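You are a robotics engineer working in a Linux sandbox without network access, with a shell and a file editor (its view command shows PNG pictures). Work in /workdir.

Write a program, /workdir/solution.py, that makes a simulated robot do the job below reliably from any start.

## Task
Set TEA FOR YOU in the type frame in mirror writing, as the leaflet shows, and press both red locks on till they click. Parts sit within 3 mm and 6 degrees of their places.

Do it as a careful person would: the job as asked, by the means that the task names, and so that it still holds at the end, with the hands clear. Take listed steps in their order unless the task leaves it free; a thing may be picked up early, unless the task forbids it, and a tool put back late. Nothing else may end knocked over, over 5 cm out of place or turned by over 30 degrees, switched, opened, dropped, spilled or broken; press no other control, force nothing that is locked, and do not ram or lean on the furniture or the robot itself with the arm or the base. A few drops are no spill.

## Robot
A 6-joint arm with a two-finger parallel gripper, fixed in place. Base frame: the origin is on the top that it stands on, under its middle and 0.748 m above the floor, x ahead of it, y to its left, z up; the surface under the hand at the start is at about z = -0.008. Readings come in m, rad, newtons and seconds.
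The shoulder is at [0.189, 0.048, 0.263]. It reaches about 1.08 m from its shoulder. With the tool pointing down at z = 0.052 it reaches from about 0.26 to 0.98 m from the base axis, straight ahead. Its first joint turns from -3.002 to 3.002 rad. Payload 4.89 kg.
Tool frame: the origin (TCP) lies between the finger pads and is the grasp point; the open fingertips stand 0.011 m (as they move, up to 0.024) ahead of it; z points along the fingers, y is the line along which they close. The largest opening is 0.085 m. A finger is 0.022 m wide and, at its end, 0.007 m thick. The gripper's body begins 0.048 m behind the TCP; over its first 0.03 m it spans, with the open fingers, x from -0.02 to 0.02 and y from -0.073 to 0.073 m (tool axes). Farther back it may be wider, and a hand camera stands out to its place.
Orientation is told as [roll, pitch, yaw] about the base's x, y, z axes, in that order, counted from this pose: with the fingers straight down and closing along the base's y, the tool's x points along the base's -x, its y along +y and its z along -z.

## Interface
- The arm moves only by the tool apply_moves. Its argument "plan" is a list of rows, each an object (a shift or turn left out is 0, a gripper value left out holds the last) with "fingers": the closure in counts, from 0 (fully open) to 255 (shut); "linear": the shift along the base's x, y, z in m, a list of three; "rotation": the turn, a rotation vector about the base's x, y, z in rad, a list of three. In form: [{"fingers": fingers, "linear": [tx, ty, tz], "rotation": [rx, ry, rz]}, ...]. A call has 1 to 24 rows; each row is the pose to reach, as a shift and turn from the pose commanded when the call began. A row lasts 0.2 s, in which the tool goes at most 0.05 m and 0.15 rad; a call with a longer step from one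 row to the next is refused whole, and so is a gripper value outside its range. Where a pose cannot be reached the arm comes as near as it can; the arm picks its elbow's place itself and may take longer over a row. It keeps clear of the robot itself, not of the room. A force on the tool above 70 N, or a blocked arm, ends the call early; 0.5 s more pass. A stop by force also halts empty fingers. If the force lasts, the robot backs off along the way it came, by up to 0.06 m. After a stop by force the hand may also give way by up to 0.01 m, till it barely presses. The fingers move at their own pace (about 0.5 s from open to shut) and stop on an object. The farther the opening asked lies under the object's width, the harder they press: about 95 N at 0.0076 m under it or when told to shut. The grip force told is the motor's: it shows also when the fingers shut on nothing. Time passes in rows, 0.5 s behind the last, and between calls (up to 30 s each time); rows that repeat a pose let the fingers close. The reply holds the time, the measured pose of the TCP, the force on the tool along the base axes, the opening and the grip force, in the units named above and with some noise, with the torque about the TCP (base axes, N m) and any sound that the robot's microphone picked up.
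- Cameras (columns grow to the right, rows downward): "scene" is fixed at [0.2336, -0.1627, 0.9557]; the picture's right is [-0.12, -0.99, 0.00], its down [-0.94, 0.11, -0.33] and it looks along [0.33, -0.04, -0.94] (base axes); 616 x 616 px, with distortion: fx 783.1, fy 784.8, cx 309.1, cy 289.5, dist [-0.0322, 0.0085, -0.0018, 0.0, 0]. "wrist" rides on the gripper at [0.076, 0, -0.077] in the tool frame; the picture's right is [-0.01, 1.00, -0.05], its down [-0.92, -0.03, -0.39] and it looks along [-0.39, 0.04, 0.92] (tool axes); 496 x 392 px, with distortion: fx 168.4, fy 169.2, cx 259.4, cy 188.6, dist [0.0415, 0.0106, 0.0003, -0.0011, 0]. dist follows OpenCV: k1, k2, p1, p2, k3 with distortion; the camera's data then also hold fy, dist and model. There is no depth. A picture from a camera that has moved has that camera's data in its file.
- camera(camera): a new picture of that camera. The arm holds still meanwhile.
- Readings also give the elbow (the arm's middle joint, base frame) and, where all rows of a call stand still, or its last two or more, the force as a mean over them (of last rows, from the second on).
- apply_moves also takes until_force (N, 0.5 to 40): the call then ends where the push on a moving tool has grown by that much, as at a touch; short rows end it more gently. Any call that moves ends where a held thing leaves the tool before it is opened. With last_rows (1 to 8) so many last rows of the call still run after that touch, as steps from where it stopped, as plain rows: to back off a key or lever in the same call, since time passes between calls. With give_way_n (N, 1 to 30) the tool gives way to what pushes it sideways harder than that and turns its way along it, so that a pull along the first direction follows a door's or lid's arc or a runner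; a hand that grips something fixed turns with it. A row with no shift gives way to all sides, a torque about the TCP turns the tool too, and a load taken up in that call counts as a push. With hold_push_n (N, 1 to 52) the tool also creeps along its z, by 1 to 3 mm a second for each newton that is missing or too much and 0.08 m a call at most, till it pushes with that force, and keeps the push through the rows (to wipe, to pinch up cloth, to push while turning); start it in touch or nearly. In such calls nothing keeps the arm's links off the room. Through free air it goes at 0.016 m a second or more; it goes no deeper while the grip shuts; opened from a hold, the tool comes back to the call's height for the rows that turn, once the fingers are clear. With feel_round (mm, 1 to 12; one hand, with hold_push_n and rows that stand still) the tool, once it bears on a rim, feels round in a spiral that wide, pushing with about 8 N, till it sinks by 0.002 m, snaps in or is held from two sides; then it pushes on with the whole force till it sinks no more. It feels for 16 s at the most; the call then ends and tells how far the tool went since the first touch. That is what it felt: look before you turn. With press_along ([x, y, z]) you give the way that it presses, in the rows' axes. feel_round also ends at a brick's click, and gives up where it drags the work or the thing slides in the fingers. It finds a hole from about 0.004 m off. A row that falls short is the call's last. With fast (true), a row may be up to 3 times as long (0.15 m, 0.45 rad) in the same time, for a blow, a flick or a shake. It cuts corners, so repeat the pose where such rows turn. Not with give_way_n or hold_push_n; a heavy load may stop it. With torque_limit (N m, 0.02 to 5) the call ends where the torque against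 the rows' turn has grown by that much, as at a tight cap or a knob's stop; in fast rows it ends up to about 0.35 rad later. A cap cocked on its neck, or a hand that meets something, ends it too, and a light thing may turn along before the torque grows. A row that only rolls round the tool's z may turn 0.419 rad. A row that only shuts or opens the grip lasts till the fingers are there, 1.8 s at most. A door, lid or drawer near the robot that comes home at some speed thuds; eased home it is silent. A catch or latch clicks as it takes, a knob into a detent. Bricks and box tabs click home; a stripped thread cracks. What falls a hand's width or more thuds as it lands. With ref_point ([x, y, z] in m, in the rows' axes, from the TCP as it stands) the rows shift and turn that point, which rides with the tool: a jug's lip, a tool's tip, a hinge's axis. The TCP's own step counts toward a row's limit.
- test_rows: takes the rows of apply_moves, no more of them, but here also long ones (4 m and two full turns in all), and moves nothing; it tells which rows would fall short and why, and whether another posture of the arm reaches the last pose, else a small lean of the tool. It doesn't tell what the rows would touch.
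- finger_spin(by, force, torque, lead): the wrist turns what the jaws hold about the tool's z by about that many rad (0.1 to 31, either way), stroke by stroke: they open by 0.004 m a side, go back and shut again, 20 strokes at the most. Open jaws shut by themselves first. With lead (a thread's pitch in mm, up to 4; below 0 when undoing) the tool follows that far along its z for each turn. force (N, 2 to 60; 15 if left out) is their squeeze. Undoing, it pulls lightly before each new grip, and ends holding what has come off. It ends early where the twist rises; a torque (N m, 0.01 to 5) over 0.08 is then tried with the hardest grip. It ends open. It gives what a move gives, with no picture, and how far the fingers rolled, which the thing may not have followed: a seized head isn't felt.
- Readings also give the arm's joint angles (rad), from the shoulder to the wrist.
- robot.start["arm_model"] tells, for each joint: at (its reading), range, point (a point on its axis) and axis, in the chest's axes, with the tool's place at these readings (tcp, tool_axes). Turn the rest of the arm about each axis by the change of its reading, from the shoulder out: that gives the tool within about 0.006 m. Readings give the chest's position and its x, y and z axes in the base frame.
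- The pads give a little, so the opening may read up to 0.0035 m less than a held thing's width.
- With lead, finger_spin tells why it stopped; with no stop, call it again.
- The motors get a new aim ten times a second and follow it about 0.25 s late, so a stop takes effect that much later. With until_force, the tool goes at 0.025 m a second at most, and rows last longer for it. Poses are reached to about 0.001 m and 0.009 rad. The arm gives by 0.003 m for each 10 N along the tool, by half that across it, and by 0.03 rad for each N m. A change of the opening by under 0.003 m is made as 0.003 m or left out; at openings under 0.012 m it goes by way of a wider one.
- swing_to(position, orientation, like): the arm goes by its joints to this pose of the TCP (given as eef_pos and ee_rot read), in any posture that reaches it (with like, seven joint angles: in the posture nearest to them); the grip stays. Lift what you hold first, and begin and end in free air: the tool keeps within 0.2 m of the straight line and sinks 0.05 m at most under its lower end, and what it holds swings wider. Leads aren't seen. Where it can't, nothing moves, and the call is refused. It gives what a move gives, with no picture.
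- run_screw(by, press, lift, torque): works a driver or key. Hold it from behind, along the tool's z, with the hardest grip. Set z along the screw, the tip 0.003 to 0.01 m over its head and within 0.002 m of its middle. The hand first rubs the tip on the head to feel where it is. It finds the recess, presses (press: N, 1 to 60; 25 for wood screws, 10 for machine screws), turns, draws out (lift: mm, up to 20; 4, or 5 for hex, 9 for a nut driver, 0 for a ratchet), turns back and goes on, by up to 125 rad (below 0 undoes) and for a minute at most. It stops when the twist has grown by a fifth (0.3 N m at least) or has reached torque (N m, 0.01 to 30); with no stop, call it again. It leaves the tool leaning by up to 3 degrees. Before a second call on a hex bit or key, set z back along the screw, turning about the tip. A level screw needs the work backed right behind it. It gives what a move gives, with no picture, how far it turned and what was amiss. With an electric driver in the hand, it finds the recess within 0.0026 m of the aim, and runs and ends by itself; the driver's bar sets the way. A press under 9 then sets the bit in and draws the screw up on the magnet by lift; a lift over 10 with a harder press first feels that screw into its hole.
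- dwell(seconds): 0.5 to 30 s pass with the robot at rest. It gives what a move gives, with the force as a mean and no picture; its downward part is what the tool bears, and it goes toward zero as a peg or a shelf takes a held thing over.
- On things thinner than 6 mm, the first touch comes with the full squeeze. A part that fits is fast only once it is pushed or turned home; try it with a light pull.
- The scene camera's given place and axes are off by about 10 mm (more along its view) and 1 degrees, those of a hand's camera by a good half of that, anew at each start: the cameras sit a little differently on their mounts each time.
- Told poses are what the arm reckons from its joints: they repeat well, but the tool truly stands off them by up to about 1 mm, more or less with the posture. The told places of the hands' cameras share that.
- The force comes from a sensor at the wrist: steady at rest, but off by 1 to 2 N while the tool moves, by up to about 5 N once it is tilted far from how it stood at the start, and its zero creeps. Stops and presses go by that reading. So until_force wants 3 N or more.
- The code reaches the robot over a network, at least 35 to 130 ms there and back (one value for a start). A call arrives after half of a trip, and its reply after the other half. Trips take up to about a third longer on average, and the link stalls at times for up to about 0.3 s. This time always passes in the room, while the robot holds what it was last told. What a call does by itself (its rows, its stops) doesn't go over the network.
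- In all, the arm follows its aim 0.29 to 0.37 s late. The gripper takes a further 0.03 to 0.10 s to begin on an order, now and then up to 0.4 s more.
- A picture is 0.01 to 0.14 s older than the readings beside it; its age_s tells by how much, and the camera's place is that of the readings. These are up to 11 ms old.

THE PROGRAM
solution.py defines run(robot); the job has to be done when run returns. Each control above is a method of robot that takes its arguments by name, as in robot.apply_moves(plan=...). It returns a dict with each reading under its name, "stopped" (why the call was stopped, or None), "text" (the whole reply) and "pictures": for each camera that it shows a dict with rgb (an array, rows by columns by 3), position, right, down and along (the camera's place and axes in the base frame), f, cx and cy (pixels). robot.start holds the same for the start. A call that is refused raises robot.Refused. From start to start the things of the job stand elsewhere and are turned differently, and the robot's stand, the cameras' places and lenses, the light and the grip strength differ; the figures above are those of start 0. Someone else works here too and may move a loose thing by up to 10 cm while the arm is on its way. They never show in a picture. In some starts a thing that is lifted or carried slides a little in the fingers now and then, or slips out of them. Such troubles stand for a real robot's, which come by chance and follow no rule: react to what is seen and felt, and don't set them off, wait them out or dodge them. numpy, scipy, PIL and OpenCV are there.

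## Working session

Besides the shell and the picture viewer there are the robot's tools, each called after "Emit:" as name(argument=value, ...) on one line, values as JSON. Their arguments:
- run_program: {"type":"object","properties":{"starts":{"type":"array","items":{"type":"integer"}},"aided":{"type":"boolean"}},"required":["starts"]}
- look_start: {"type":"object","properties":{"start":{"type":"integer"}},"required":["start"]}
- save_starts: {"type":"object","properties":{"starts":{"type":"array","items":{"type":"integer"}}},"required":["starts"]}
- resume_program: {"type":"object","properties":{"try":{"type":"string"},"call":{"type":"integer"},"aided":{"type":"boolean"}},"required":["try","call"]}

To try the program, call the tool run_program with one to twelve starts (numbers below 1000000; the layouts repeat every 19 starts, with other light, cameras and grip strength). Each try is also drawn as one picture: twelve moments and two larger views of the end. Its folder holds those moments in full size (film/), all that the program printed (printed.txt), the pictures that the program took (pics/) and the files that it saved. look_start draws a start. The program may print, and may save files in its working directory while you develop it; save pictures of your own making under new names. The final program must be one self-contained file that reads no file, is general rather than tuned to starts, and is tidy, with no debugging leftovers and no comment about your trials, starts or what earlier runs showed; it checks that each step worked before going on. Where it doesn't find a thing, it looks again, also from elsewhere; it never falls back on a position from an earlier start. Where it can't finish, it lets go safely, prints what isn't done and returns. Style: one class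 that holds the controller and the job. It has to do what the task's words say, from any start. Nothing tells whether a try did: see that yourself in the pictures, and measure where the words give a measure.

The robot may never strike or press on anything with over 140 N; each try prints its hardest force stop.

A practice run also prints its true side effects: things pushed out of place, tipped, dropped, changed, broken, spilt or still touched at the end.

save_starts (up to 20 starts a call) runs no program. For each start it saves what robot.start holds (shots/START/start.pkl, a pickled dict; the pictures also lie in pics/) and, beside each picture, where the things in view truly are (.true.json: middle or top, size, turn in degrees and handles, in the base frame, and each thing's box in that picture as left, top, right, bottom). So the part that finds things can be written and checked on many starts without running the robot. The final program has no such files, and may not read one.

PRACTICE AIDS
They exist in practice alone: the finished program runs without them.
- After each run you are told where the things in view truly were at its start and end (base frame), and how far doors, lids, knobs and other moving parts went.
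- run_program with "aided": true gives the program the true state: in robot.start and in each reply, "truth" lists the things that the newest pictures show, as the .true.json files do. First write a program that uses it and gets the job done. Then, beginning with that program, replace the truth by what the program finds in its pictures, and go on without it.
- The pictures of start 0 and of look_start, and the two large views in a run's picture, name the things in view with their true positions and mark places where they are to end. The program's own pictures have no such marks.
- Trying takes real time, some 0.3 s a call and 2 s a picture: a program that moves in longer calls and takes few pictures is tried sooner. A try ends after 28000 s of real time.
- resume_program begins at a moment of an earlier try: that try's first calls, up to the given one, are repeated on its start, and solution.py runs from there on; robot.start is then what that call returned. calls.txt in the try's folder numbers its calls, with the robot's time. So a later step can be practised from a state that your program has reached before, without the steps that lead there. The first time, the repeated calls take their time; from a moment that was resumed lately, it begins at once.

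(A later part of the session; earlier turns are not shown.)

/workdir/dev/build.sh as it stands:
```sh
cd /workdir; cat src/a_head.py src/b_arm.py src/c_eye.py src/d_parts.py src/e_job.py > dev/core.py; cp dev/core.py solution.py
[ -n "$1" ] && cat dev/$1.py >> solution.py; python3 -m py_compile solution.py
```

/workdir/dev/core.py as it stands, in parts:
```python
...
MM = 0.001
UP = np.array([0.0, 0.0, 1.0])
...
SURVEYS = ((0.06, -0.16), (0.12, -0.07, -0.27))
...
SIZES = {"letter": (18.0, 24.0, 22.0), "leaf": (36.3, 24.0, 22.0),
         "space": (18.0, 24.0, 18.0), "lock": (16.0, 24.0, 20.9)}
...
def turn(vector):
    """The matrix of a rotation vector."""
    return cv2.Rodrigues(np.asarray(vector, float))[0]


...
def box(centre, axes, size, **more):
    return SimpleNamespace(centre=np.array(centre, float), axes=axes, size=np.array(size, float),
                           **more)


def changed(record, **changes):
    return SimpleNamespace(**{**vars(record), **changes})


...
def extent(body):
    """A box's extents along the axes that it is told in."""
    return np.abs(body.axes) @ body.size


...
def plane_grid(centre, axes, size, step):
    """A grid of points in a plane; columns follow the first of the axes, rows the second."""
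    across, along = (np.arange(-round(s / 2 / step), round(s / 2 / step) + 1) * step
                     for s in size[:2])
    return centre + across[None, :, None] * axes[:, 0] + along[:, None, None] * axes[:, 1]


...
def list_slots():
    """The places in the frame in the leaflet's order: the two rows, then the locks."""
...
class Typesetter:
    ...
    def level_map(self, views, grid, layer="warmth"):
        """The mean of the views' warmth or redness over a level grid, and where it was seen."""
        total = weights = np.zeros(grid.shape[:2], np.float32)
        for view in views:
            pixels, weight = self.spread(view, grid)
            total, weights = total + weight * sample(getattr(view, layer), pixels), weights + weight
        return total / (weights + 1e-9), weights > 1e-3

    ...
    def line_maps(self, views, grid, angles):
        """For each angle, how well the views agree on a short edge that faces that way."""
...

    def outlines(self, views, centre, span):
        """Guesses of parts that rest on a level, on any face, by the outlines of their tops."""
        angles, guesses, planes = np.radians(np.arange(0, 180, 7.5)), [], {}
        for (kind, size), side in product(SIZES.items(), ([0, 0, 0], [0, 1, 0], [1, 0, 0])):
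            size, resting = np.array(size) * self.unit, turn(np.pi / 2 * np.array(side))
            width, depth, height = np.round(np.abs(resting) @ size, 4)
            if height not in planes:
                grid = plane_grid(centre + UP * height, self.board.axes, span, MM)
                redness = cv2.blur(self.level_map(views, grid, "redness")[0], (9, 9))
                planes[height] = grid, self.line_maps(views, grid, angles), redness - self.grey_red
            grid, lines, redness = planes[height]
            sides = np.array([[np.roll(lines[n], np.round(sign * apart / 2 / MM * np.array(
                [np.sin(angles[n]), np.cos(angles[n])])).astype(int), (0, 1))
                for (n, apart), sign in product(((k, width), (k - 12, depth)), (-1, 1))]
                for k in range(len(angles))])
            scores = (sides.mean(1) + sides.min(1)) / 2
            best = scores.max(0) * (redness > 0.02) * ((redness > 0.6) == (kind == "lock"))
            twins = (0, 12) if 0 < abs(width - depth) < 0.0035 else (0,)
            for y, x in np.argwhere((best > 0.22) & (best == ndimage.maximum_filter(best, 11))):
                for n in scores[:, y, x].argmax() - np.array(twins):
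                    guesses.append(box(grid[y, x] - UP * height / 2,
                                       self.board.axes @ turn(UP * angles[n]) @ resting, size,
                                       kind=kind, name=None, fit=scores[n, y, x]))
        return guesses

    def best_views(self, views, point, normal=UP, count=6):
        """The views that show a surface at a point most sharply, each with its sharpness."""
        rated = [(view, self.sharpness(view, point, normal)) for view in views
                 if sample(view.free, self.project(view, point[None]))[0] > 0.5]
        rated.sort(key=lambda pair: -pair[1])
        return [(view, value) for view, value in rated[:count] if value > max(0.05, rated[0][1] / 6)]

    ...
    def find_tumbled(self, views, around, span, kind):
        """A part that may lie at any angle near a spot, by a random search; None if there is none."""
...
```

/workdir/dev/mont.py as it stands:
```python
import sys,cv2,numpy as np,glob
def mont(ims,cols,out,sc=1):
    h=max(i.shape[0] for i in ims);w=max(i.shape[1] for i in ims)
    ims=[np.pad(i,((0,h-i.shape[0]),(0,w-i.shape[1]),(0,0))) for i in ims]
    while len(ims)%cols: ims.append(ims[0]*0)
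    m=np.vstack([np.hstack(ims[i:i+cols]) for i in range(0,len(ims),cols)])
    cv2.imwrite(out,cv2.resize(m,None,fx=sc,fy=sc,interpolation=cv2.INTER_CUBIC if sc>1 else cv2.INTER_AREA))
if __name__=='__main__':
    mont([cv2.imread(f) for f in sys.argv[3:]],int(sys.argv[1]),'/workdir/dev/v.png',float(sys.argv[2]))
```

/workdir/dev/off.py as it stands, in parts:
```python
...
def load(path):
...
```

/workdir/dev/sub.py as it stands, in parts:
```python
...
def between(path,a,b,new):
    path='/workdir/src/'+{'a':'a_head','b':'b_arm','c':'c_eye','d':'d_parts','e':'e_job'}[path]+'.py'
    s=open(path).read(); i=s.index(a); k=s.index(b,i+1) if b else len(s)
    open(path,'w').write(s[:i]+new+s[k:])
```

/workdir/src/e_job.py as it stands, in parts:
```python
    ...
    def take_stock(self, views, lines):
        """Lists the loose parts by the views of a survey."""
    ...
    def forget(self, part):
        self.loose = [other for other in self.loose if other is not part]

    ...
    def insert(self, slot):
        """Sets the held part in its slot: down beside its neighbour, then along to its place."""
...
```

```bash
cd /workdir && sed -n 1,330p src/e_job.py
```

```text
    # ------------------------------------------------------------------ taking stock

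    def place_of(self, slot, frame=None):
        """The box that a slot's part fills when it is set."""
        frame, size = frame or self.frame, np.array(SIZES[slot.kind]) * self.unit
        centre = np.array([slot.x * self.unit, slot.y * self.unit, size[2] / 2])
        return box(frame.centre + frame.axes @ centre, frame.axes, size,
                   kind=slot.kind, name=slot.name)

    def set_parts(self, frame=None):
        return [self.place_of(slot, frame) for slot in self.slots if slot.filled]

    def obstacles(self, apart_from=None):
        things = [self.frame, *self.set_parts(), *self.loose]
        return [thing for thing in things if thing and thing is not apart_from]

    def sits(self, views, slot):
        """Whether the views show a slot's part in its place, by its outline and its face."""
        place = self.place_of(slot)
        top = place.centre + UP * place.size[2] / 2
        views = [view for view, _ in self.best_views(views, top, count=4)]
        if not views:
            return False
        rim = rectangle_edges(0, 0, *place.size[:2] - ROUNDING * self.unit, place.size[2] / 2, 0.002)
        seen = self.fit_edges(views, place, rim, (2, 1.5))
        if seen.fit < 0.55 or length(seen.centre - place.centre) > 0.0027:
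            return False
        if slot.kind in PLAIN_REDNESS:
            redness, _ = self.level_map(views, plane_grid(top, seen.axes, seen.size / 2, MM), "redness")
            return np.median(redness) - self.grey_red > PLAIN_REDNESS[slot.kind]
        return self.match_face(views, seen, [slot.name])[slot.name] > 0.7

    def check_slots(self, views, slots):
        """Counts a slot as empty again unless these views, or closer ones, show its part."""
        for slot in slots:
            if slot.filled and not self.sits(views, slot):
                closer = self.look_round(self.place_of(slot).centre, heading(self.frame.axes[:, 0]))
                slot.filled = self.sits(closer, slot)

    def take_stock(self, views, lines):
        """Lists the loose parts by the views of a survey."""
        self.follow_frame(views)
        self.check_slots(views, self.slots)
        middle = self.board.centre + (np.mean(lines) - 0.01) * self.board.axes[:, 1]
        span = self.board.size[0] + 0.13 * len(lines), np.ptp(lines) + 0.27
        self.loose = self.find_parts(self.hiding(views, self.set_parts()), middle, span)
        self.kit |= self.present()

    def present(self):
        return Counter(part.kind for part in self.loose + self.set_parts())

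    def seek_fallen(self, spot):
        """Looks for parts that have gone missing: round a spot, then on the frame."""
        along = self.frame.axes[:, 0]
        for point in (spot, self.frame.centre - 0.05 * along, self.frame.centre + 0.05 * along):
            missing, point = self.kit - self.present(), np.r_[point[:2], self.board_z + 0.02]
            views = self.look_round(point, heading(along)) if missing else []
            for kind in missing.elements():
                part = self.find_tumbled(views, point, 0.14, kind)
                self.loose += [part] if part else []

    def forget(self, part):
        self.loose = [other for other in self.loose if other is not part]

    @staticmethod
    def known(part):
        """Whether it is clear what a part is and which way round it lies."""
        if part.kind == "space":
            return part.score > 1.5
        return part.match > 0.78 or (part.kind == "lock" and part.axes[2, 2] > 0.98)

    def inspect(self, part):
        """Looks at a part from close by, first at the faces that may bear its pattern."""
        views, found = [], None
        for sides in ((0, 2), (1, 3)):
            views += self.look_round(part.centre, heading(part.axes[:, 2]), sides)
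            found = next((other for other in self.find_parts(views, part.centre, (0.08, 0.08))
                          if length(other.centre - part.centre) < 0.01), None)
            if found and self.known(found):
                break
        self.forget(part)
        if found is None or found.fit < 0.6:
            found = self.find_tumbled(views, part.centre, 0.03, part.kind) or found
        self.loose += [found] if found else []
        return found

    def choose(self, slot):
        """A loose part for a slot: one that is read as such, else one that cannot be read yet."""
        def rank(part):
            return not self.known(part), -round(part.axes[2, 2]), length(part.centre - self.aim)

        for part in sorted((part for part in self.loose if part.kind == slot.kind), key=rank):
            part = part if self.known(part) else self.inspect(part)
            if part and part.name == slot.name:
                return part
        unread = [part for part in self.loose if part.kind == slot.kind and not self.known(part)]
        return min(unread, key=lambda part: length(part.centre - self.last_handled), default=None)

    # ------------------------------------------------------------------ planning

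    def pose_for(self, grip, body):
        """The pose in which a part, given in the tool's axes, coincides with a body."""
        axes = body.axes @ grip.axes.T
        yaw, tilt = heading(axes[:, 1]) - np.pi / 2, np.arctan2(axes[2, 0], -axes[2, 2])
        return self.pose_at(body.centre - tool_axes([0, 0, 0, yaw, tilt]) @ grip.centre, yaw, tilt)

    @staticmethod
    def backed_off(pose, distance=0.042):
        return shifted(pose, -distance * tool_axes(pose)[:, 2])

    def reachable(self, pose):
        return self.route(self.backed_off(pose), [pose]) is not None

    def opening_for(self, grip, part, things):
        """An opening with which the hand has room for this grip on a part; None if it has not."""
        pose = self.pose_for(grip, part)
        way = [self.backed_off(pose, distance) for distance in (0.0, 0.02, 0.042)]
        width = extent(in_tool(part, pose[:3], tool_axes(pose)))[1]
        if self.clearance([pose], extent(grip)[1], things) > 0.001:
            for gap in width + np.array([0.016, 0.008, 0.005]):
                if self.clearance(way, gap, things) > 0.0015:
                    return gap
        return None

    def slot_poses(self, slot, tip_z, gap):
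        """Both poses with the fingers across a slot's row, clear of the neighbour on its left."""
        place = self.place_of(slot)
        aside = max(0.0, (FINGER_WIDTH - place.size[0]) / 2 + 0.0015)
        point = np.r_[(place.centre + aside * place.axes[:, 0])[:2], tip_z + fingertip(gap)]
        return [self.pose_at(point, heading(place.axes[:, 0]) + yaw) for yaw in (0.0, np.pi)]

    def setting_grip(self, part, slot, things):
        """The part, a grip and an opening with which it goes straight into its slot, or None."""
        if part.axes[2, 2] < 0.98:
            return None
        place, options = self.place_of(slot), []
        poses = self.slot_poses(slot, self.board_z + self.frame.size[2] + 0.0028, place.size[1])
        for signs, pose in product(HALF_TURNS[:1 + (slot.name in EITHER_WAY)], poses):
            grip = in_tool(changed(part, tilt=0.0, **vars(place)), pose[:3], tool_axes(pose))
            turned = changed(part, axes=part.axes * signs)
            twist = max(abs(p[3] - self.first_joint(p)) for p in (pose, self.pose_for(grip, turned)))
            options.append((twist, turned, grip, pose))
        for _, turned, grip, pose in sorted(options, key=lambda option: option[0]):
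            gap = self.opening_for(grip, turned, things)
            if gap and self.reachable(self.pose_for(grip, turned)) and self.reachable(pose):
                return turned, grip, gap
        return None

    @staticmethod
    def turnings(part, gain):
        """Ways to take a part and set it down more upright by `gain` at least, the best first.

        Each tells the tool's axes, the part as it then lies between the fingers, and the hand's
        tilt and the part's height at both ends. The part's own `tilt` would set it down level.
        """
        ways, faces = [], np.vstack([np.eye(3), -np.eye(3)])
        for up, across, tilt in product(faces, faces, TILTS):
            closing = part.axes @ across
            if up @ across or abs(closing[2]) > 0.6 or up[2] - round(part.axes[2, 2]) < gain:
                continue
            axes = tool_axes([0, 0, 0, heading(closing) - np.pi / 2, tilt])
            gripped = turn(np.arcsin(closing[2]) * np.cross(UP, axes[:, 1])) @ part.axes
            top = gripped @ up @ axes
            level = np.arctan2(top[0], -top[2])
            last_tilt = np.clip(level, min(TILTS), max(TILTS))
            if abs(level - last_tilt) < 0.28:
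                effort = abs(tilt - 0.1) + abs(last_tilt) + 5 * abs(level - last_tilt)
                ways.append((effort - 5 * up[2] + 25 * abs(closing[2]), axes,
                             changed(part, axes=gripped, tilt=level), np.array([tilt, last_tilt]),
                             np.array([extent(part)[2], np.abs(up) @ part.size])))
        return [way[1:] for way in sorted(ways, key=lambda way: way[0])]

    def moving_grips(self, part, things, gain=0):
        """Yields grips, with their openings, to set a part down more upright or just elsewhere."""
        ways = dict(enumerate(self.turnings(part, gain)))
        for depth, aside in HOLDS:
            for n, (axes, gripped, tilts, heights) in list(ways.items()):
                if (depth, aside) != HOLDS[0] and np.abs(tilts).sum() > 0.95:
                    continue
                corner = (FINGER_WIDTH / 2 + abs(aside)) * np.abs(np.sin(tilts))
                back = max(heights[0] / 2 - depth, *(corner + 0.002 - heights / 2) / np.cos(tilts))
                back += fingertip(np.abs(axes[:, 1] @ gripped.axes) @ part.size)
                grip = in_tool(gripped, part.centre + axes @ (aside, 0.0, -back), axes)
                gap = self.opening_for(grip, part, things)
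                if gap:
                    del ways[n]
                    if self.reachable(self.pose_for(grip, part)):
                        yield grip, gap

    def free_spots(self, near, things):
        """Open spots on the board, the handiest first."""
        spots = plane_grid(self.board.centre, self.board.axes, self.board.size - 0.07, 0.01)
        spots = spots.reshape(-1, 3)
        room = np.min([box_distance(thing, spots) for thing in things], 0)
        costs = (length(spots - near) + length(spots - self.frame.centre) / 2
                 + 12 * np.maximum(0.07 - room, 0) + 4 * np.maximum(0.45 - length(spots), 0)
                 + 3 * np.maximum(0.13 - box_distance(self.leaflet, spots), 0)
                 + 2 * np.maximum(CAMERA_POLE_HEADING - heading(spots.T), 0))
        chosen = []
        for spot in spots[room > 0.035][np.argsort(costs[room > 0.035])]:
            if all(length(spot - other) > 0.06 for other in chosen):
                chosen.append(spot)
        return chosen

    def free_places(self, grip, near, things):
        """Yields poses in which a held part can be set down in the open, and how it then stands."""
        tilt = np.clip(grip.tilt, min(TILTS), max(TILTS))
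        for spot, twist in product(self.free_spots(near, things)[:6],
                                   (0.0, 0.8, -0.8, 1.6, -1.6, 2.4, -2.4)):
            yaw = heading(spot) + twist
            resting = in_base(grip, spot, tool_axes([0, 0, 0, yaw, grip.tilt]))
            resting.centre = spot + UP * extent(resting)[2] / 2
            touching = in_base(grip, spot, tool_axes([0, 0, 0, yaw, tilt]))
            touching.centre = spot + UP * extent(touching)[2] / 2
            pose = self.pose_for(grip, touching)
            if self.opening_for(grip, touching, things) and self.reachable(pose):
                yield pose, resting

    def plan_move(self, part, slot):
        """A grip, its opening and a place from which the part gets a step nearer to its slot."""
        things, plans = self.obstacles(apart_from=part), []
        for grip, gap in islice(self.moving_grips(part, things), 8):
            for pose, resting in islice(self.free_places(grip, part.centre, things), 10):
                plans.append((grip, gap, pose, resting))
                if (self.setting_grip(resting, slot, things)
                        or next(self.moving_grips(resting, things, gain=1), None)):
                    return plans[-1]
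        return plans[slot.steps % len(plans)] if plans else None

    # ------------------------------------------------------------------ handling

    def confirm(self, views, part):
        """A part measured again from close by; None if it is not there as expected."""
        found = self.fit_part(views, part, (5, 3, 2, 1.5))
        if found.fit < 0.45:
            return None
        if part.axes[2, 2] > 0.98:
            read = self.read(views, found)
            turned = read.axes[:, 0] @ part.axes[:, 0] < 0 and part.name not in EITHER_WAY
            if read.name != part.name or read.axes[2, 2] < 0 or turned:
                return None
        return found

    def holding(self):
        if self.held and abs(self.reply["finger_gap"] - extent(self.held)[1]) > 0.004:
            self.held = None
        return self.held is not None

    def pick(self, part, grip, gap):
        """Looks at a part from close by and lifts it; tells whether it is in the hand."""
        if not self.travel(self.backed_off(self.pose_for(grip, part)), gap):
            return False
        found = self.confirm([self.look()], part)
        if found is None:
            found = self.confirm(self.look_round(part.centre, self.pose()[3]), part)
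            if found is None or not self.travel(self.backed_off(self.pose_for(grip, found)), gap):
                return False
        pose = self.pose_for(grip, found)
        self.move([self.backed_off(pose, 0.025)])
        if self.move([pose], step=0.004, until_force=6):
            self.set_gap(extent(grip)[1] - 0.007)
            self.held = changed(grip, centre=in_tool(found, *self.measured()).centre * (1, 0, 1))
            if not self.holding():
                self.set_gap(gap)
        self.move([shifted(self.pose(), UP * 0.003), shifted(self.pose(), UP * 0.01),
                   self.backed_off(pose)])
        return self.holding()

    def let_go(self, spare):
        self.set_gap(self.reply["finger_gap"] + spare)
        self.held, self.last_handled = None, self.aim
        self.move([self.backed_off(self.pose())])

    def put_down(self, pose, resting):
        """Sets the held part down by touch; tells whether it is there."""
        if not self.travel(shifted(pose, UP * 0.03)):
            return False
        if self.move([shifted(pose, UP * 0.003)], step=0.004, until_force=5):
            self.move([shifted(pose, -UP * 0.003)], step=MM, until_force=4)
        if not self.holding() or self.aim[2] > pose[2] + 0.011:
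            return False
        self.let_go(0.016)
        self.loose.append(resting)
        return True

    def relocate(self, part, slot):
        """Takes a part into the open, more upright if it can; None if there is no grip on it."""
        plan = self.plan_move(part, slot)
        if plan is None:
            return None
        grip, gap, pose, resting = plan
        if not self.pick(part, grip, gap):
            return False
        self.forget(part)
        return self.put_down(pose, resting)

    def lay_aside(self):
        """Frees the hand: it rises, and what it holds is set down in the open."""
        self.shift(UP * 0.04)
        if self.holding():
            for place in islice(self.free_places(self.held, self.aim, self.obstacles()), 0, 30, 7):
                if self.put_down(*place) or not self.holding():
                    return
            self.shift(UP * (self.board_z - self.aim[2]), step=0.004, until_force=4)
            self.let_go(0.007)

    def frame_views(self):
        """Views of the whole frame from both ends and from the front."""
        along = heading(self.frame.axes[:, 0])
        sides = sorted(along + np.array([0.0, 0.5, 1.0]) * np.pi,
                       key=lambda side: wrap(side - heading(self.frame.centre)))
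        return [view for side in sides
                for view in self.look_at(self.frame.centre, side, 0.3, 0.19, 0.0)]

    def hover(self, pose_now, gap=None):
        """Goes over a pose at the frame and measures the frame there; gives the pose, or None."""
        for least_fit in (0.78, 0.45):
            if not self.travel(self.backed_off(pose_now(), 0.03), gap):
                return None
            seen = self.fit_frame([self.look()], self.frame)
            if seen.fit > least_fit and length(box_points(seen) - box_points(self.frame)).max() < 0.006:
                self.frame = seen
                return pose_now()
            self.follow_frame(self.frame_views())
        return None

    def lower_into(self, pose):
        """Lowers the held part to a pose, feeling for the way in; tells whether it got there."""
        self.move([shifted(pose, -UP * 0.002)], step=MM, until_force=4)
        for width in (2, 3):
```

```bash
cd /workdir && sed -n '331,$p' src/e_job.py
```

```text
            if self.aim[2] > pose[2] + 0.0045 and self.holding():
                self.push(8, feel_round=width)
        return self.aim[2] < pose[2] + 0.0045 and self.holding()

    def insert(self, slot):
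        """Sets the held part in its slot: down beside its neighbour, then along to its place."""
        pose = self.hover(lambda: self.pose_for(self.held, self.place_of(slot)))
        if pose is None or not self.holding():
            return False
        along, clicks = self.frame.axes[:, 0], self.clicks
        entry, above_rim = shifted(pose, 0.003 * along), UP * (CHANNEL[2] * self.unit + 0.004)
        self.move([shifted(entry, UP * 0.028)])
        if not self.move([shifted(entry, above_rim)], step=0.003, until_force=4):
            return False
        if slot.kind == "lock":
            entry = pose
            self.move([shifted(entry, above_rim)], step=MM)
        if not self.lower_into(entry):
            return False
        self.shift(along * ((pose[:3] - self.measured()[0]) @ along) + UP * 0.0005, step=MM)
        self.let_go(0.007)
        slot.filled, slot.fast = True, slot.fast or self.clicks > clicks
        self.check_slots([self.look()], [slot])
        return slot.filled

    def press(self, slot):
        """Presses a seated lock down with the fingertips, harder by steps, until it clicks."""
        def on_top():
            lock = self.place_of(slot)
            poses = self.slot_poses(slot, lock.centre[2] + lock.size[2] / 2, gap)
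            return min(poses, key=lambda pose: (not self.reachable(pose),
                                                abs(pose[3] - self.pose()[3])))

        gap, clicks = 0.005, self.clicks
        pose = self.hover(on_top, gap)
        if pose is None:
            return False
        if self.move([shifted(pose, UP * 0.004)], step=0.004, until_force=4):
            self.move([shifted(pose, -UP * 0.004)], step=MM, until_force=4)
        slot.filled = bool(self.reply["stopped"]) and self.aim[2] < pose[2] + 0.004
        for force in (18, 30, 41, 52):
            if slot.filled and self.clicks == clicks:
                self.push(force)
        if slot.filled and self.clicks == clicks:
            self.shift(-UP * 0.003, step=MM / 2)
        slot.fast = self.clicks > clicks
        self.move([shifted(self.pose(), UP * 0.01), self.backed_off(pose)], step=0.01)
        return slot.fast

    # ------------------------------------------------------------------ the job

    def advance(self, slot):
        """One step toward finishing a slot; tells whether it went as planned."""
        above_frame = changed(self.frame, size=self.frame.size + (0.01, 0.01, 1.0))
        for stray in [part for part in self.loose if box_distance(above_frame, part.centre) < 0]:
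            moved = self.relocate(stray, min(self.slots, key=lambda s: (s.kind != stray.kind, s.filled)))
            if moved is not None:
                return moved
        if slot.filled:
            return self.press(slot)
        part = self.choose(slot)
        if part is None:
            return False
        setting = self.known(part) and self.setting_grip(part, slot, self.obstacles(part))
        if not setting:
            return bool(self.relocate(part, slot))
        if not self.pick(*setting):
            return False
        self.forget(part)
        return self.insert(slot)

    def recover(self, slot):
        """After a setback: frees the hand and finds everything again."""
        self.last_handled = spot = self.aim
        self.lay_aside()
        lines = SURVEYS[slot.setbacks % len(SURVEYS)]
        slot.setbacks += 1
        self.take_stock(self.survey(lines), lines)
        self.seek_fallen(spot)

    @staticmethod
    def unfinished(slots):
        return [slot for slot in slots if not (slot.filled and slot.fast)]

    def finish(self, slots):
        """Works through slots in their order until a last look shows them all done."""
        while self.unfinished(slots):
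            slot = self.unfinished(slots)[0]
            slot.steps += 1
            if slot.steps > 16 or slot.setbacks > 6:
                raise RuntimeError(f"no way was found to set '{slot.name}'")
            if not self.advance(slot):
                self.recover(slot)
            elif not self.unfinished(slots):
                self.check_slots(self.frame_views(), slots)

    def explore(self):
        """Finds the frame, the board, the leaflet and the parts."""
        views = self.find_frame()
        self.measure_board(views)
        self.measure_leaflet(views)
        survey = self.survey(SURVEYS[0])
        self.adjust_to_edges(views + survey, (2.5, 2, 1.5, 1.5))
        self.measure_board(views + survey)
        self.measure_leaflet(views + survey)
        self.take_stock(views + survey, SURVEYS[0])

    def run(self):
        try:
            self.explore()
            self.finish([slot for slot in self.slots if slot.kind != "lock"])
            self.finish(self.slots)
        except (RuntimeError, self.robot.Refused) as reason:
            print(f"Stopped: {reason}.")
        finally:
            self.lay_aside()
        missing = ", ".join(slot.name for slot in self.unfinished(self.slots))
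        print(f"Not done: {missing}." if missing else "The type is set and both locks have clicked.")


def run(robot):
    Typesetter(robot).run()
```

```bash
cd /workdir && cat dev/off.py; cat dev/e18.py; cat dev/harness1.py; cat dev/sub.py; free -m; nproc; ls runs | tail -12; sed -n 86,100p src/c_eye.py
```

```text
import sys,pickle,glob,time; sys.path.insert(0,'/workdir/dev')
import numpy as np, cv2
import core
from core import *
from mont import mont
np.set_printoptions(suppress=True,linewidth=170,precision=4)
class Fake:
    class Refused(Exception): pass
    def __init__(s,start): s.start=start
def load(path):
    L=pickle.load(open(path+'/log.pkl','rb')); j=Typesetter(Fake(L['start']))
    for k,v in L['state'].items(): setattr(j,k,SimpleNamespace(**v) if isinstance(v,dict) else v)
    V=[]
    for p in L['pics']:
        v=j.view_of(p)
        if 'free' in p: v.free=np.float32(np.unpackbits(p['free'])[:v.free.size].reshape(v.free.shape))
        V.append(v)
    return j,V,L['truth'],L
def tr(T,name): return [t for t in T if name in t['name']][0]
RUNS=['runs/012_start12']+sorted(glob.glob('runs/013_start*'))
def ready(r):
    j,V,T,L=load(r); j.adjust_to_edges(V,(2.5,2,1.5,1.5)); j.measure_board(V); return j,V,T
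def parts(T):
    o=[]
    for t in T:
        if ('block' in t['name'] or 'lock' in t['name']) and not any(np.linalg.norm(np.subtract(t['centre'],q['centre']))<.005 for q in o): o.append(t)
    return o
def at(j,L,n):
    p=L['pics'][n]
    for k,v in p['state'].items(): setattr(j,k,SimpleNamespace(**v) if isinstance(v,dict) else [SimpleNamespace(**q) for q in v] if k in('loose','slots') else v)
    j.reply=p['reply']; j.aim,j.aim_axes=j.measured(); return p['truth']
def draw(j,v,bodies=(),c=None,size=120,scale=4,gamma=.7,mask=True):
    im=(255*(v.rgb[:,:,::-1]/255).clip(0)**gamma)
    if mask: im[...,0]+=50*(v.free<.5)
    u=np.array([248,196.]) if c is None else j.project(v,np.array(c)); w,h=(496,392) if c is None else (size,size)
    o=u-(w/2,h/2); M=np.float32([[scale,0,-o[0]*scale],[0,scale,-o[1]*scale]])
    im=cv2.warpAffine(im.clip(0,255).astype('uint8'),M,(int(w*scale),int(h*scale)),flags=cv2.INTER_CUBIC)
    for b,col in zip(bodies,[(0,255,0),(255,0,255),(0,255,255)]*9):
        e=j.frame_edges() if b.size[0]>.1 else box_edges(b.size,.002)
        for q in j.edges_seen(v,b,e)[1]: cv2.circle(im,tuple(int(round(x)) for x in (q-o)*scale),1,col,-1)
    return im
from off import *
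def want(p): return {'le':p['name'].split()[1].upper(),'re':'lock','sp':'space'}[p['name'][:2]].replace('BLOCK','leaf')
for r in sys.argv[1:]:
    j,V,T,L=load(r); j.slots=list_slots(); j.loose=[]; V=V[:17]; T=sum((p['truth'] for p in L['pics'][:17]),[]); o=[]
    t=time.time(); j.take_stock(V,SURVEYS[0]); P=j.loose; t=time.time()-t
    for p in parts(T):
        near=[g for g in P if length(g.centre[:2]-p['centre'][:2])<.006]
        if not near: o.append(want(p)+' MISSING'+str(((p['centre']-j.board.centre)@j.board.axes).round(3))); continue
        g=near[0]; P=[q for q in P if q is not g]
        o.append(f"{want(p)}{'' if want(p)==g.name else '!'+str(g.name)+g.kind} {g.score:.2f}/{g.match:.2f}")
    print(r[5:],round(t),j.frame.fit,' | '.join(o),'FALSE',[(g.kind,round(float(g.score),2),((g.centre-j.board.centre)@j.board.axes).round(3)) for g in P])


import pickle, time, traceback, functools
np.set_printoptions(suppress=True,linewidth=200,precision=1)
class Spy:
    def __init__(s,r): s.r=r; s.start=r.start; s.Refused=r.Refused; s.pics=[]; s.tests=0; s.calls=0; s.truth=r.start.get('truth') or []; s.t=0; s.events=[]
    def apply_moves(s,**k):
        r=s.r.apply_moves(**k); s.calls+=1; s.t=r['time']
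        if 'out of reach' in r['text'] or r.get('heard') or r['stopped'] and 'as much as was asked' not in r['stopped']:
            why=[l for l in r['text'].split('\n') if 'out of reach' in l]
            print('      STOP',s.t,{a:b for a,b in k.items() if a!='plan'},(why[0][48:] if why else str(r['stopped']))[:110],'| heard',r.get('heard'),'F',r['ft_force'],'gap',r['finger_gap'])
            if 'left the tool' in str(r['stopped']): s.events.append('drop')
        return r
    def test_rows(s,**k): s.tests+=1; s.calls+=1; return s.r.test_rows(**k)
    def camera(s,**k):
        r=s.r.camera(**k); s.calls+=1; s.truth=r.get('truth') or []; p=dict(r['pictures'][k['camera']]); p['truth']=s.truth; s.pics.append(p); return r
def brief(x):
    if isinstance(x,SimpleNamespace):
        if hasattr(x,'filled'): return f'<{x.name}>'
        if not hasattr(x,'centre'): return 'view'
        return f"[{getattr(x,'name',None) or getattr(x,'kind','')} {x.centre*1e3} yaw{np.degrees(heading(x.axes[:,1]))-90:.0f} up{np.round(x.axes[2],2).tolist()}"+''.join(f' {k[0]}{getattr(x,k):.2f}' for k in('fit','match','score') if hasattr(x,k))+']'
    if isinstance(x,np.ndarray): return str(np.r_[x[:3]*1e3,np.degrees(x[3:])])
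    if isinstance(x,(tuple,list)): return '('+' '.join(map(brief,x))+')' if len(x)<5 else f'{len(x)} items'
    if isinstance(x,float): return f'{x:.3f}'
    return str(x)
class Dbg(Typesetter):
    def state(self): return {k:(dict(vars(v)) if isinstance(v,SimpleNamespace) else [dict(vars(q)) for q in v] if k in('loose','slots') else v) for k,v in vars(self).items() if k in('mount_error','unit','frame','board','leaflet','board_z','grey','grey_red','held','loose','slots')}
    def look(self):
        v=super().look(); p=self.robot.pics[-1]; p['free']=np.packbits(v.free>0); p['state']=self.state(); p['reply']={k:self.reply[k] for k in('eef_pos','ee_rot','finger_gap')}
        p['why']=[f.name for f in traceback.extract_stack() if hasattr(Typesetter,f.name)]; return v
    def true(self,b):
        T=[t for t in self.robot.truth if 'lock' in t['name']]
        if not T: return ''
        t=min(T,key=lambda t:length(b.centre-t['centre']))
        return f"TRUE {t['name']} off {(t['centre']-b.centre)@b.axes*1e3} dyaw {(t['yaw']-np.degrees(heading(b.axes[:,0]))+90)%180-90:.0f} tilt {t['tilt']}"
    def confirm(self,views,part):
        r=super().confirm(views,part); print('     confirm pic',len(self.robot.pics)-1,'->',f'fit {r.fit:.2f} moved {(r.centre-part.centre)*1e3}' if r else '!! None',self.true(r or part)); return r
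    def fit_frame(self,views,guess):
        f=self.frame; r=super().fit_frame(views,guess); t=[t for t in self.robot.truth if 'frame' in t['name']]
        print('     frame pic',len(self.robot.pics)-1,len(views),f"fit {r.fit:.2f} moved",((r.centre-f.centre)@f.axes*1e3)[:2],f'{np.degrees(turn_between(f.axes,r.axes)[2]):.1f}','true off',t and ((t[0]['centre']-r.centre)@f.axes*1e3)[:2])
        if self.held and len(views)==1: print('     inhand',self.true(in_base(self.held,*self.measured())))
        return r
    def take_stock(self,*a,**k):
        r=super().take_stock(*a,**k); print('  STOCK pic',len(self.robot.pics)-1,' '.join(f"{p.name or '?'+p.kind}{'' if p.axes[2,2]>.98 else '~'}:{p.score:.1f}" for p in self.loose),'missing',dict(self.kit-self.present())); return r
    def push(self,force,**k):
        a=self.aim; super().push(force,**k); print('     push',force,k,(self.aim-a)@self.frame.axes*1e3,self.reply['ft_force'])
    def sits(self,views,slot):
        r=super().sits(views,slot)
        if not r: print('     !! sits False pic',len(self.robot.pics)-1,slot.name,self.true(self.place_of(slot)))
        return r
    def verdict(self):
        T=max((p['truth'] for p in self.robot.pics[-3:]),key=len); F=[t for t in T if 'frame' in t['name']]
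        if not F: return 'no truth'
        f=box(F[0]['centre'],turn(UP*np.radians(F[0]['yaw'])),self.frame.size); bad=[]; worst=[0,0]
        for s in self.slots:
            p=self.place_of(s,f); t=min((t for t in T if 'lock' in t['name']),key=lambda t:length(p.centre-t['centre']))
            d=(t['centre']-p.centre-UP*.0007*(s.kind in('letter','leaf')))@p.axes*1e3; m=180 if s.name in EITHER_WAY else 360
            a=max(abs((t['yaw']-F[0]['yaw']+m/2)%m-m/2),t['tilt'])
            if length(d)>2.6 or a>5 or (f' {s.name.lower()} ' if s.kind=='letter' else s.name) not in t['name']: bad.append((s.name,t['name'],d,a))
            else: worst=np.maximum(worst,[length(d),a])
        return f'worst {worst} bad {bad[:2]} ({len(bad)})'
def traced(name):
    f=getattr(Dbg,name)
    def g(self,*a,**k):
        n=self.robot.tests; c=self.robot.calls
        if name=='advance': print(f'== t{self.robot.t} call {c} advance',brief(a[0]))
        r=f(self,*a,**k)
        if name in('plan_move',): print('   plan_move tests',self.robot.tests-n,r and ('pick',brief(self.pose_for(r[0],a[0])),'put',brief(r[2])))
        elif name=='lower_into': print('     lower',r,(self.measured()[0]-a[0][:3])@self.frame.axes*1e3)
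        elif name in('choose','inspect','find_tumbled'): print('  ',name,'pic',len(self.robot.pics)-1,'->',brief(r),self.true(r) if r and name!='choose' else '')
        elif name=='travel':
            if not r and 'look_from' not in [f.name for f in traceback.extract_stack()]: print('   travel -> False',brief(a[0]))
        elif r is None or r is False or r is np.False_: print('  ',name,'->',r)
        if name=='advance' and not r: self.fails.append(a[0].name)
        return r
    setattr(Dbg,name,g)
for _n in('advance','choose','inspect','find_tumbled','plan_move','pick','put_down','hover','insert','press','lower_into','travel'):
    if hasattr(Dbg,_n): traced(_n)
def run(robot):
    spy=Spy(robot); j=globals().get('Job',Dbg)(spy); j.fails=[]; t=time.process_time()
    import io,sys,contextlib
    buf=io.StringIO()
    with contextlib.redirect_stdout(buf):
        try: j.run()
        except Exception: traceback.print_exc(file=buf)
    open('trace.txt','w').write(buf.getvalue())
    pickle.dump(dict(start=dict(robot.start),pics=spy.pics,truth=[],state=j.state()),open('log.pkl','wb'))
    print(buf.getvalue()[-300:] if 'Traceback' in buf.getvalue() else buf.getvalue().strip().split('\n')[-1])
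    print('cpu',round(time.process_time()-t),'pics',len(spy.pics),'tests',spy.tests,'clicks',j.clicks,'fails',j.fails,spy.events,j.verdict())
def sub(path,*pairs):
    path='/workdir/src/'+{'a':'a_head','b':'b_arm','c':'c_eye','d':'d_parts','e':'e_job'}[path]+'.py' if len(path)==1 else path
    s=open(path).read()
    for a,b in zip(pairs[::2],pairs[1::2]):
        assert a in s,(path,a)
        s=s.replace(a,b)
    open(path,'w').write(s)
def between(path,a,b,new):
    path='/workdir/src/'+{'a':'a_head','b':'b_arm','c':'c_eye','d':'d_parts','e':'e_job'}[path]+'.py'
    s=open(path).read(); i=s.index(a); k=s.index(b,i+1) if b else len(s)
    open(path,'w').write(s[:i]+new+s[k:])
               total        used        free      shared  buff/cache   available
Mem:            3984         332        3449          13         429        3652
Swap:              0           0           0
2
016_start34
016_start5
017_start1
017_start28
017_start33
017_start8
018_start10
018_start11
018_start17
018_start3
018_start4
018_start7
        coarse = grid[0, 0] + across[None, :, None] * steps[0] + down[:, None, None] * steps[1]
        values = np.float32(np.dstack([self.project(view, coarse), self.sharpness(view, coarse)]))
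        values = cv2.resize(values, None, fx=4, fy=4)[4:rows + 4, 4:columns + 4]
        return values[..., :2], values[..., 2] * sample(view.free, values[..., :2])

    def level_map(self, views, grid, layer="warmth"):
        """The mean of the views' warmth or redness over a level grid, and where it was seen."""
        total = weights = np.zeros(grid.shape[:2], np.float32)
        for view in views:
            pixels, weight = self.spread(view, grid)
            total, weights = total + weight * sample(getattr(view, layer), pixels), weights + weight
        return total / (weights + 1e-9), weights > 1e-3

    def edges_seen(self, view, body, edges, outline_only=False):
        """A body's edge samples that face a view, with their pixels and outward normals there."""
```

```bash
cd /workdir && ls runs/018_start10 runs/018_start10/pics | head -50; tail -5 runs/018_start10/calls.txt; cat runs/018_start10/printed.txt
```

```text
runs/018_start10:
calls.txt
film
film.png
pics
printed.txt
solution.py

runs/018_start10/pics:
000_scene.json
000_scene.png
000_wrist.json
000_wrist.png
005_wrist.json
005_wrist.png
010_wrist.json
010_wrist.png
014_wrist.json
014_wrist.png
019_wrist.json
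019_wrist.png
024_wrist.json
024_wrist.png
028_wrist.json
028_wrist.png
033_wrist.json
033_wrist.png
039_wrist.json
039_wrist.png
044_wrist.json
044_wrist.png
049_wrist.json
049_wrist.png
053_wrist.json
053_wrist.png
058_wrist.json
058_wrist.png
062_wrist.json
062_wrist.png
067_wrist.json
067_wrist.png
071_wrist.json
071_wrist.png
076_wrist.json
076_wrist.png
080_wrist.json
080_wrist.png
091_wrist.json
091_wrist.png
76 76.2 s test_rows
77 76.3 s test_rows
78 79.9 s apply_moves
79 80.9 s apply_moves
80 81.0 s camera
```

```bash
cd /workdir && ls -la --time-style=full-iso runs/018_start10 runs/018_start10/pics | tail -32; cat runs/018_start10/pics/091_wrist.json; echo; cat runs/018_start10/pics/080_wrist.json; ls runs/018_start11/pics | tail -4; tail -3 runs/018_start11/calls.txt; wc -l runs/018_start10/calls.txt; cat > /tmp/m.py <<'E'
import sys; sys.path.insert(0,'/workdir/dev')
import resource,tracemalloc
from off import *
j,V,T,L=load('runs/013_start'+sys.argv[1] if False else sys.argv[1]); V=V[:17]; L=None
j.slots=list_slots(); j.loose=[]
tracemalloc.start()
t=time.time(); j.take_stock(V,SURVEYS[0]); print(time.time()-t, [x/1e6 for x in tracemalloc.get_traced_memory()])
tracemalloc.reset_peak()
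t=time.time(); j.take_stock(V,SURVEYS[1]); print(time.time()-t, [x/1e6 for x in tracemalloc.get_traced_memory()])
tracemalloc.reset_peak()
p=j.loose[0]; j.forget(p)
t=time.time(); j.find_tumbled(V[-4:],p.centre,0.14,'letter'); print(time.time()-t, [x/1e6 for x in tracemalloc.get_traced_memory()])
E
python3 /tmp/m.py runs/016_start5
```

```text
-rw-r--r-- 1 agent agent    275 1970-01-01 00:00:00.000000000 +0000 014_wrist.json
-rw-r--r-- 1 agent agent 292193 1970-01-01 00:00:00.000000000 +0000 014_wrist.png
-rw-r--r-- 1 agent agent    275 1970-01-01 00:00:00.000000000 +0000 019_wrist.json
-rw-r--r-- 1 agent agent 261922 1970-01-01 00:00:00.000000000 +0000 019_wrist.png
-rw-r--r-- 1 agent agent    276 1970-01-01 00:00:00.000000000 +0000 024_wrist.json
-rw-r--r-- 1 agent agent 286611 1970-01-01 00:00:00.000000000 +0000 024_wrist.png
-rw-r--r-- 1 agent agent    278 1970-01-01 00:00:00.000000000 +0000 028_wrist.json
-rw-r--r-- 1 agent agent 283582 1970-01-01 00:00:00.000000000 +0000 028_wrist.png
-rw-r--r-- 1 agent agent    280 1970-01-01 00:00:00.000000000 +0000 033_wrist.json
-rw-r--r-- 1 agent agent 302226 1970-01-01 00:00:00.000000000 +0000 033_wrist.png
-rw-r--r-- 1 agent agent    276 1970-01-01 00:00:00.000000000 +0000 039_wrist.json
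-rw-r--r-- 1 agent agent 275261 1970-01-01 00:00:00.000000000 +0000 039_wrist.png
-rw-r--r-- 1 agent agent    274 1970-01-01 00:00:00.000000000 +0000 044_wrist.json
-rw-r--r-- 1 agent agent 282282 1970-01-01 00:00:00.000000000 +0000 044_wrist.png
-rw-r--r-- 1 agent agent    275 1970-01-01 00:00:00.000000000 +0000 049_wrist.json
-rw-r--r-- 1 agent agent 296861 1970-01-01 00:00:00.000000000 +0000 049_wrist.png
-rw-r--r-- 1 agent agent    275 1970-01-01 00:00:00.000000000 +0000 053_wrist.json
-rw-r--r-- 1 agent agent 286390 1970-01-01 00:00:00.000000000 +0000 053_wrist.png
-rw-r--r-- 1 agent agent    275 1970-01-01 00:00:00.000000000 +0000 058_wrist.json
-rw-r--r-- 1 agent agent 277615 1970-01-01 00:00:00.000000000 +0000 058_wrist.png
-rw-r--r-- 1 agent agent    276 1970-01-01 00:00:00.000000000 +0000 062_wrist.json
-rw-r--r-- 1 agent agent 267904 1970-01-01 00:00:00.000000000 +0000 062_wrist.png
-rw-r--r-- 1 agent agent    275 1970-01-01 00:00:00.000000000 +0000 067_wrist.json
-rw-r--r-- 1 agent agent 263901 1970-01-01 00:00:00.000000000 +0000 067_wrist.png
-rw-r--r-- 1 agent agent    274 1970-01-01 00:00:00.000000000 +0000 071_wrist.json
-rw-r--r-- 1 agent agent 268434 1970-01-01 00:00:00.000000000 +0000 071_wrist.png
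-rw-r--r-- 1 agent agent    272 1970-01-01 00:00:00.000000000 +0000 076_wrist.json
-rw-r--r-- 1 agent agent 271219 1970-01-01 00:00:00.000000000 +0000 076_wrist.png
-rw-r--r-- 1 agent agent    272 1970-01-01 00:00:00.000000000 +0000 080_wrist.json
-rw-r--r-- 1 agent agent 275470 1970-01-01 00:00:00.000000000 +0000 080_wrist.png
-rw-r--r-- 1 agent agent    277 1970-01-01 00:00:00.000000000 +0000 091_wrist.json
-rw-r--r-- 1 agent agent 272932 1970-01-01 00:00:00.000000000 +0000 091_wrist.png
{"position": [0.1592, -0.2206, 0.2408], "right": [0.9969, -0.0499, 0.0602], "down": [-0.0704, -0.9083, 0.4124], "along": [0.034, -0.4153, -0.909], "f": 179.9, "cx": 250.5, "cy": 195.6, "fy": 179.9, "dist": [0.0915, -0.0297, 0.0003, 0.001, 0], "model": "radial", "age_s": 0.049}
{"position": [0.2327, -0.1985, 0.2128], "right": [0.1243, 0.9905, 0.0602], "down": [0.9, -0.1381, 0.4136], "along": [0.418, 0.0028, -0.9084], "f": 179.9, "cx": 250.5, "cy": 195.6, "fy": 179.9, "dist": [0.0915, -0.0297, 0.0003, 0.001, 0], "model": "radial", "age_s": 0.045}975_wrist.json
975_wrist.png
979_wrist.json
979_wrist.png
925 1205.4 s apply_moves
926 1205.4 s camera
927 1206.7 s apply_moves
80 runs/018_start10/calls.txt
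36.84571027755737 [0.222327, 867.376993]
44.316516160964966 [0.255915, 1334.636651]
2.333317279815674 [0.256541, 198.152681]
```

View /workdir/runs/018_start10/film.png

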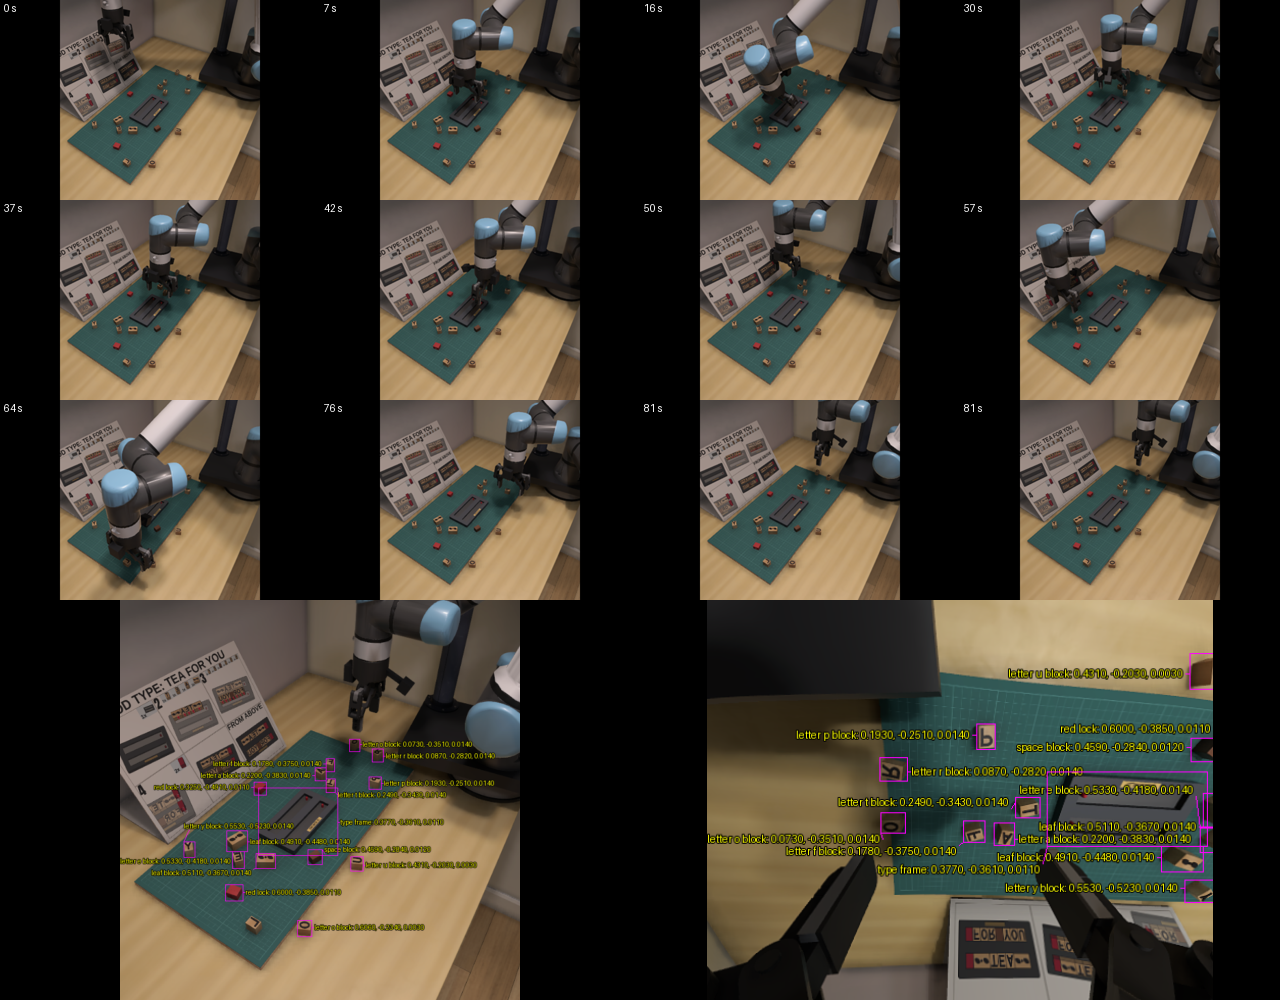

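```bash
cd /workdir && cat > /tmp/p.py <<'E'
import sys; sys.path.insert(0,'/workdir/dev')
from sub import *
between('d','    def outlines(','    def best_views(','''    @staticmethod
    def rectangle_maps(lines, angles, width, depth):
        """For each angle, how well edges run along all four sides of a rectangle turned that way."""
        maps = []
        for first in range(len(angles)):
            sides = []
            for n, apart in ((first, width), (first - len(angles) // 2, depth)):
                out = np.round(turn(UP * angles[n])[1::-1, 0] * apart / 2 / MM).astype(int)
                sides += [np.roll(lines[n], sign * out, (0, 1)) for sign in (-1, 1)]
            maps.append((np.mean(sides, 0) + np.min(sides, 0)) / 2)
        return np.array(maps)

    def outlines(self, views, centre, span):
        """Yields guesses of parts that rest on a level, on any face, by the outlines of their tops."""
        angles, by_height = np.radians(np.arange(0, 180, 7.5)), {}
        for (kind, size), side in product(SIZES.items(), ([0, 0, 0], [0, 1, 0], [1, 0, 0])):
            shape = box(centre, turn(np.pi / 2 * np.array(side)), np.array(size) * self.unit, kind=kind)
            by_height.setdefault(round(extent(shape)[2], 4), []).append(shape)
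        for height, shapes in by_height.items():
            grid = plane_grid(centre + UP * height, self.board.axes, span, MM)
            redness = cv2.blur(self.level_map(views, grid, "redness")[0], (9, 9)) - self.grey_red
            lines = self.line_maps(views, grid, angles)
            for shape in shapes:
                width, depth, _ = np.round(extent(shape), 4)
                scores = self.rectangle_maps(lines, angles, width, depth)
                best = scores.max(0) * (redness > 0.02) * ((redness > 0.6) == (shape.kind == "lock"))
                peaks = np.argwhere((best > 0.22) & (best == ndimage.maximum_filter(best, 11)))
                twins = (0, len(angles) // 2) if 0 < abs(width - depth) < 0.0035 else (0,)
                for (y, x), twin in product(peaks, twins):
                    n = scores[:, y, x].argmax() - twin
                    yield changed(shape, centre=grid[y, x] - UP * height / 2, fit=scores[n, y, x],
                                  axes=self.board.axes @ turn(UP * angles[n]) @ shape.axes)

''')
E
python3 dev/e18.py runs/016_start5 runs/016_start12 2>&1 | cut -c1-700; python3 /tmp/p.py && sh dev/build.sh && python3 /tmp/m.py runs/016_start5;  python3 dev/e18.py runs/016_start5 runs/016_start12 2>&1 | cut -c1-700
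```

```text
016_start5 25 0.8824813564796559 leaf 2.68/0.94 | A 2.29/0.95 | E 2.64/0.93 | T 2.81/0.96 | leaf 2.95/0.97 | U 2.48/0.95 | O 2.80/0.97 | Y 2.67/0.95 | space 1.74/0.00 | R 2.67/0.93 | O MISSING[0.34  0.016 0.001] | F 2.72/0.93 | lock 1.82/0.99 | lock 1.86/0.96 | P 2.73/0.93 | L!spacespace 1.25/0.00 FALSE []
016_start12 25 0.7813608835262065 leaf 2.69/0.95 | A 2.72/0.93 | E 2.31/0.90 | T 2.66/0.91 | leaf 2.73/0.92 | U 2.22/0.88 | O 2.21/0.92 | Y MISSING[ 0.215 -0.142  0.011] | space 1.72/0.00 | R 2.54/0.92 | O 2.30/0.94 | F 2.63/0.93 | lock 1.75/0.78 | lock 1.70/0.96 | P 2.70/0.93 | L 2.35/0.85 FALSE []
31.21752667427063 [0.224746, 198.334619]
39.22270631790161 [0.254648, 299.478611]
2.27243709564209 [0.254422, 198.15048]
016_start5 23 0.8824813564796559 leaf 2.68/0.94 | A 2.29/0.95 | E 2.64/0.93 | T 2.81/0.96 | leaf 2.95/0.97 | U 2.48/0.95 | O 2.80/0.97 | Y 2.67/0.95 | space 1.74/0.00 | R 2.67/0.93 | O MISSING[0.34  0.016 0.001] | F 2.72/0.93 | lock 1.82/0.99 | lock 1.86/0.96 | P 2.73/0.93 | L!spacespace 1.25/0.00 FALSE []
016_start12 24 0.7813608835262065 leaf 2.69/0.95 | A 2.72/0.93 | E 2.31/0.90 | T 2.66/0.91 | leaf 2.73/0.92 | U 2.22/0.88 | O 2.21/0.92 | Y MISSING[ 0.215 -0.142  0.011] | space 1.72/0.00 | R 2.54/0.92 | O 2.30/0.94 | F 2.63/0.93 | lock 1.75/0.78 | lock 1.70/0.96 | P 2.70/0.93 | L 2.35/0.85 FALSE []
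```

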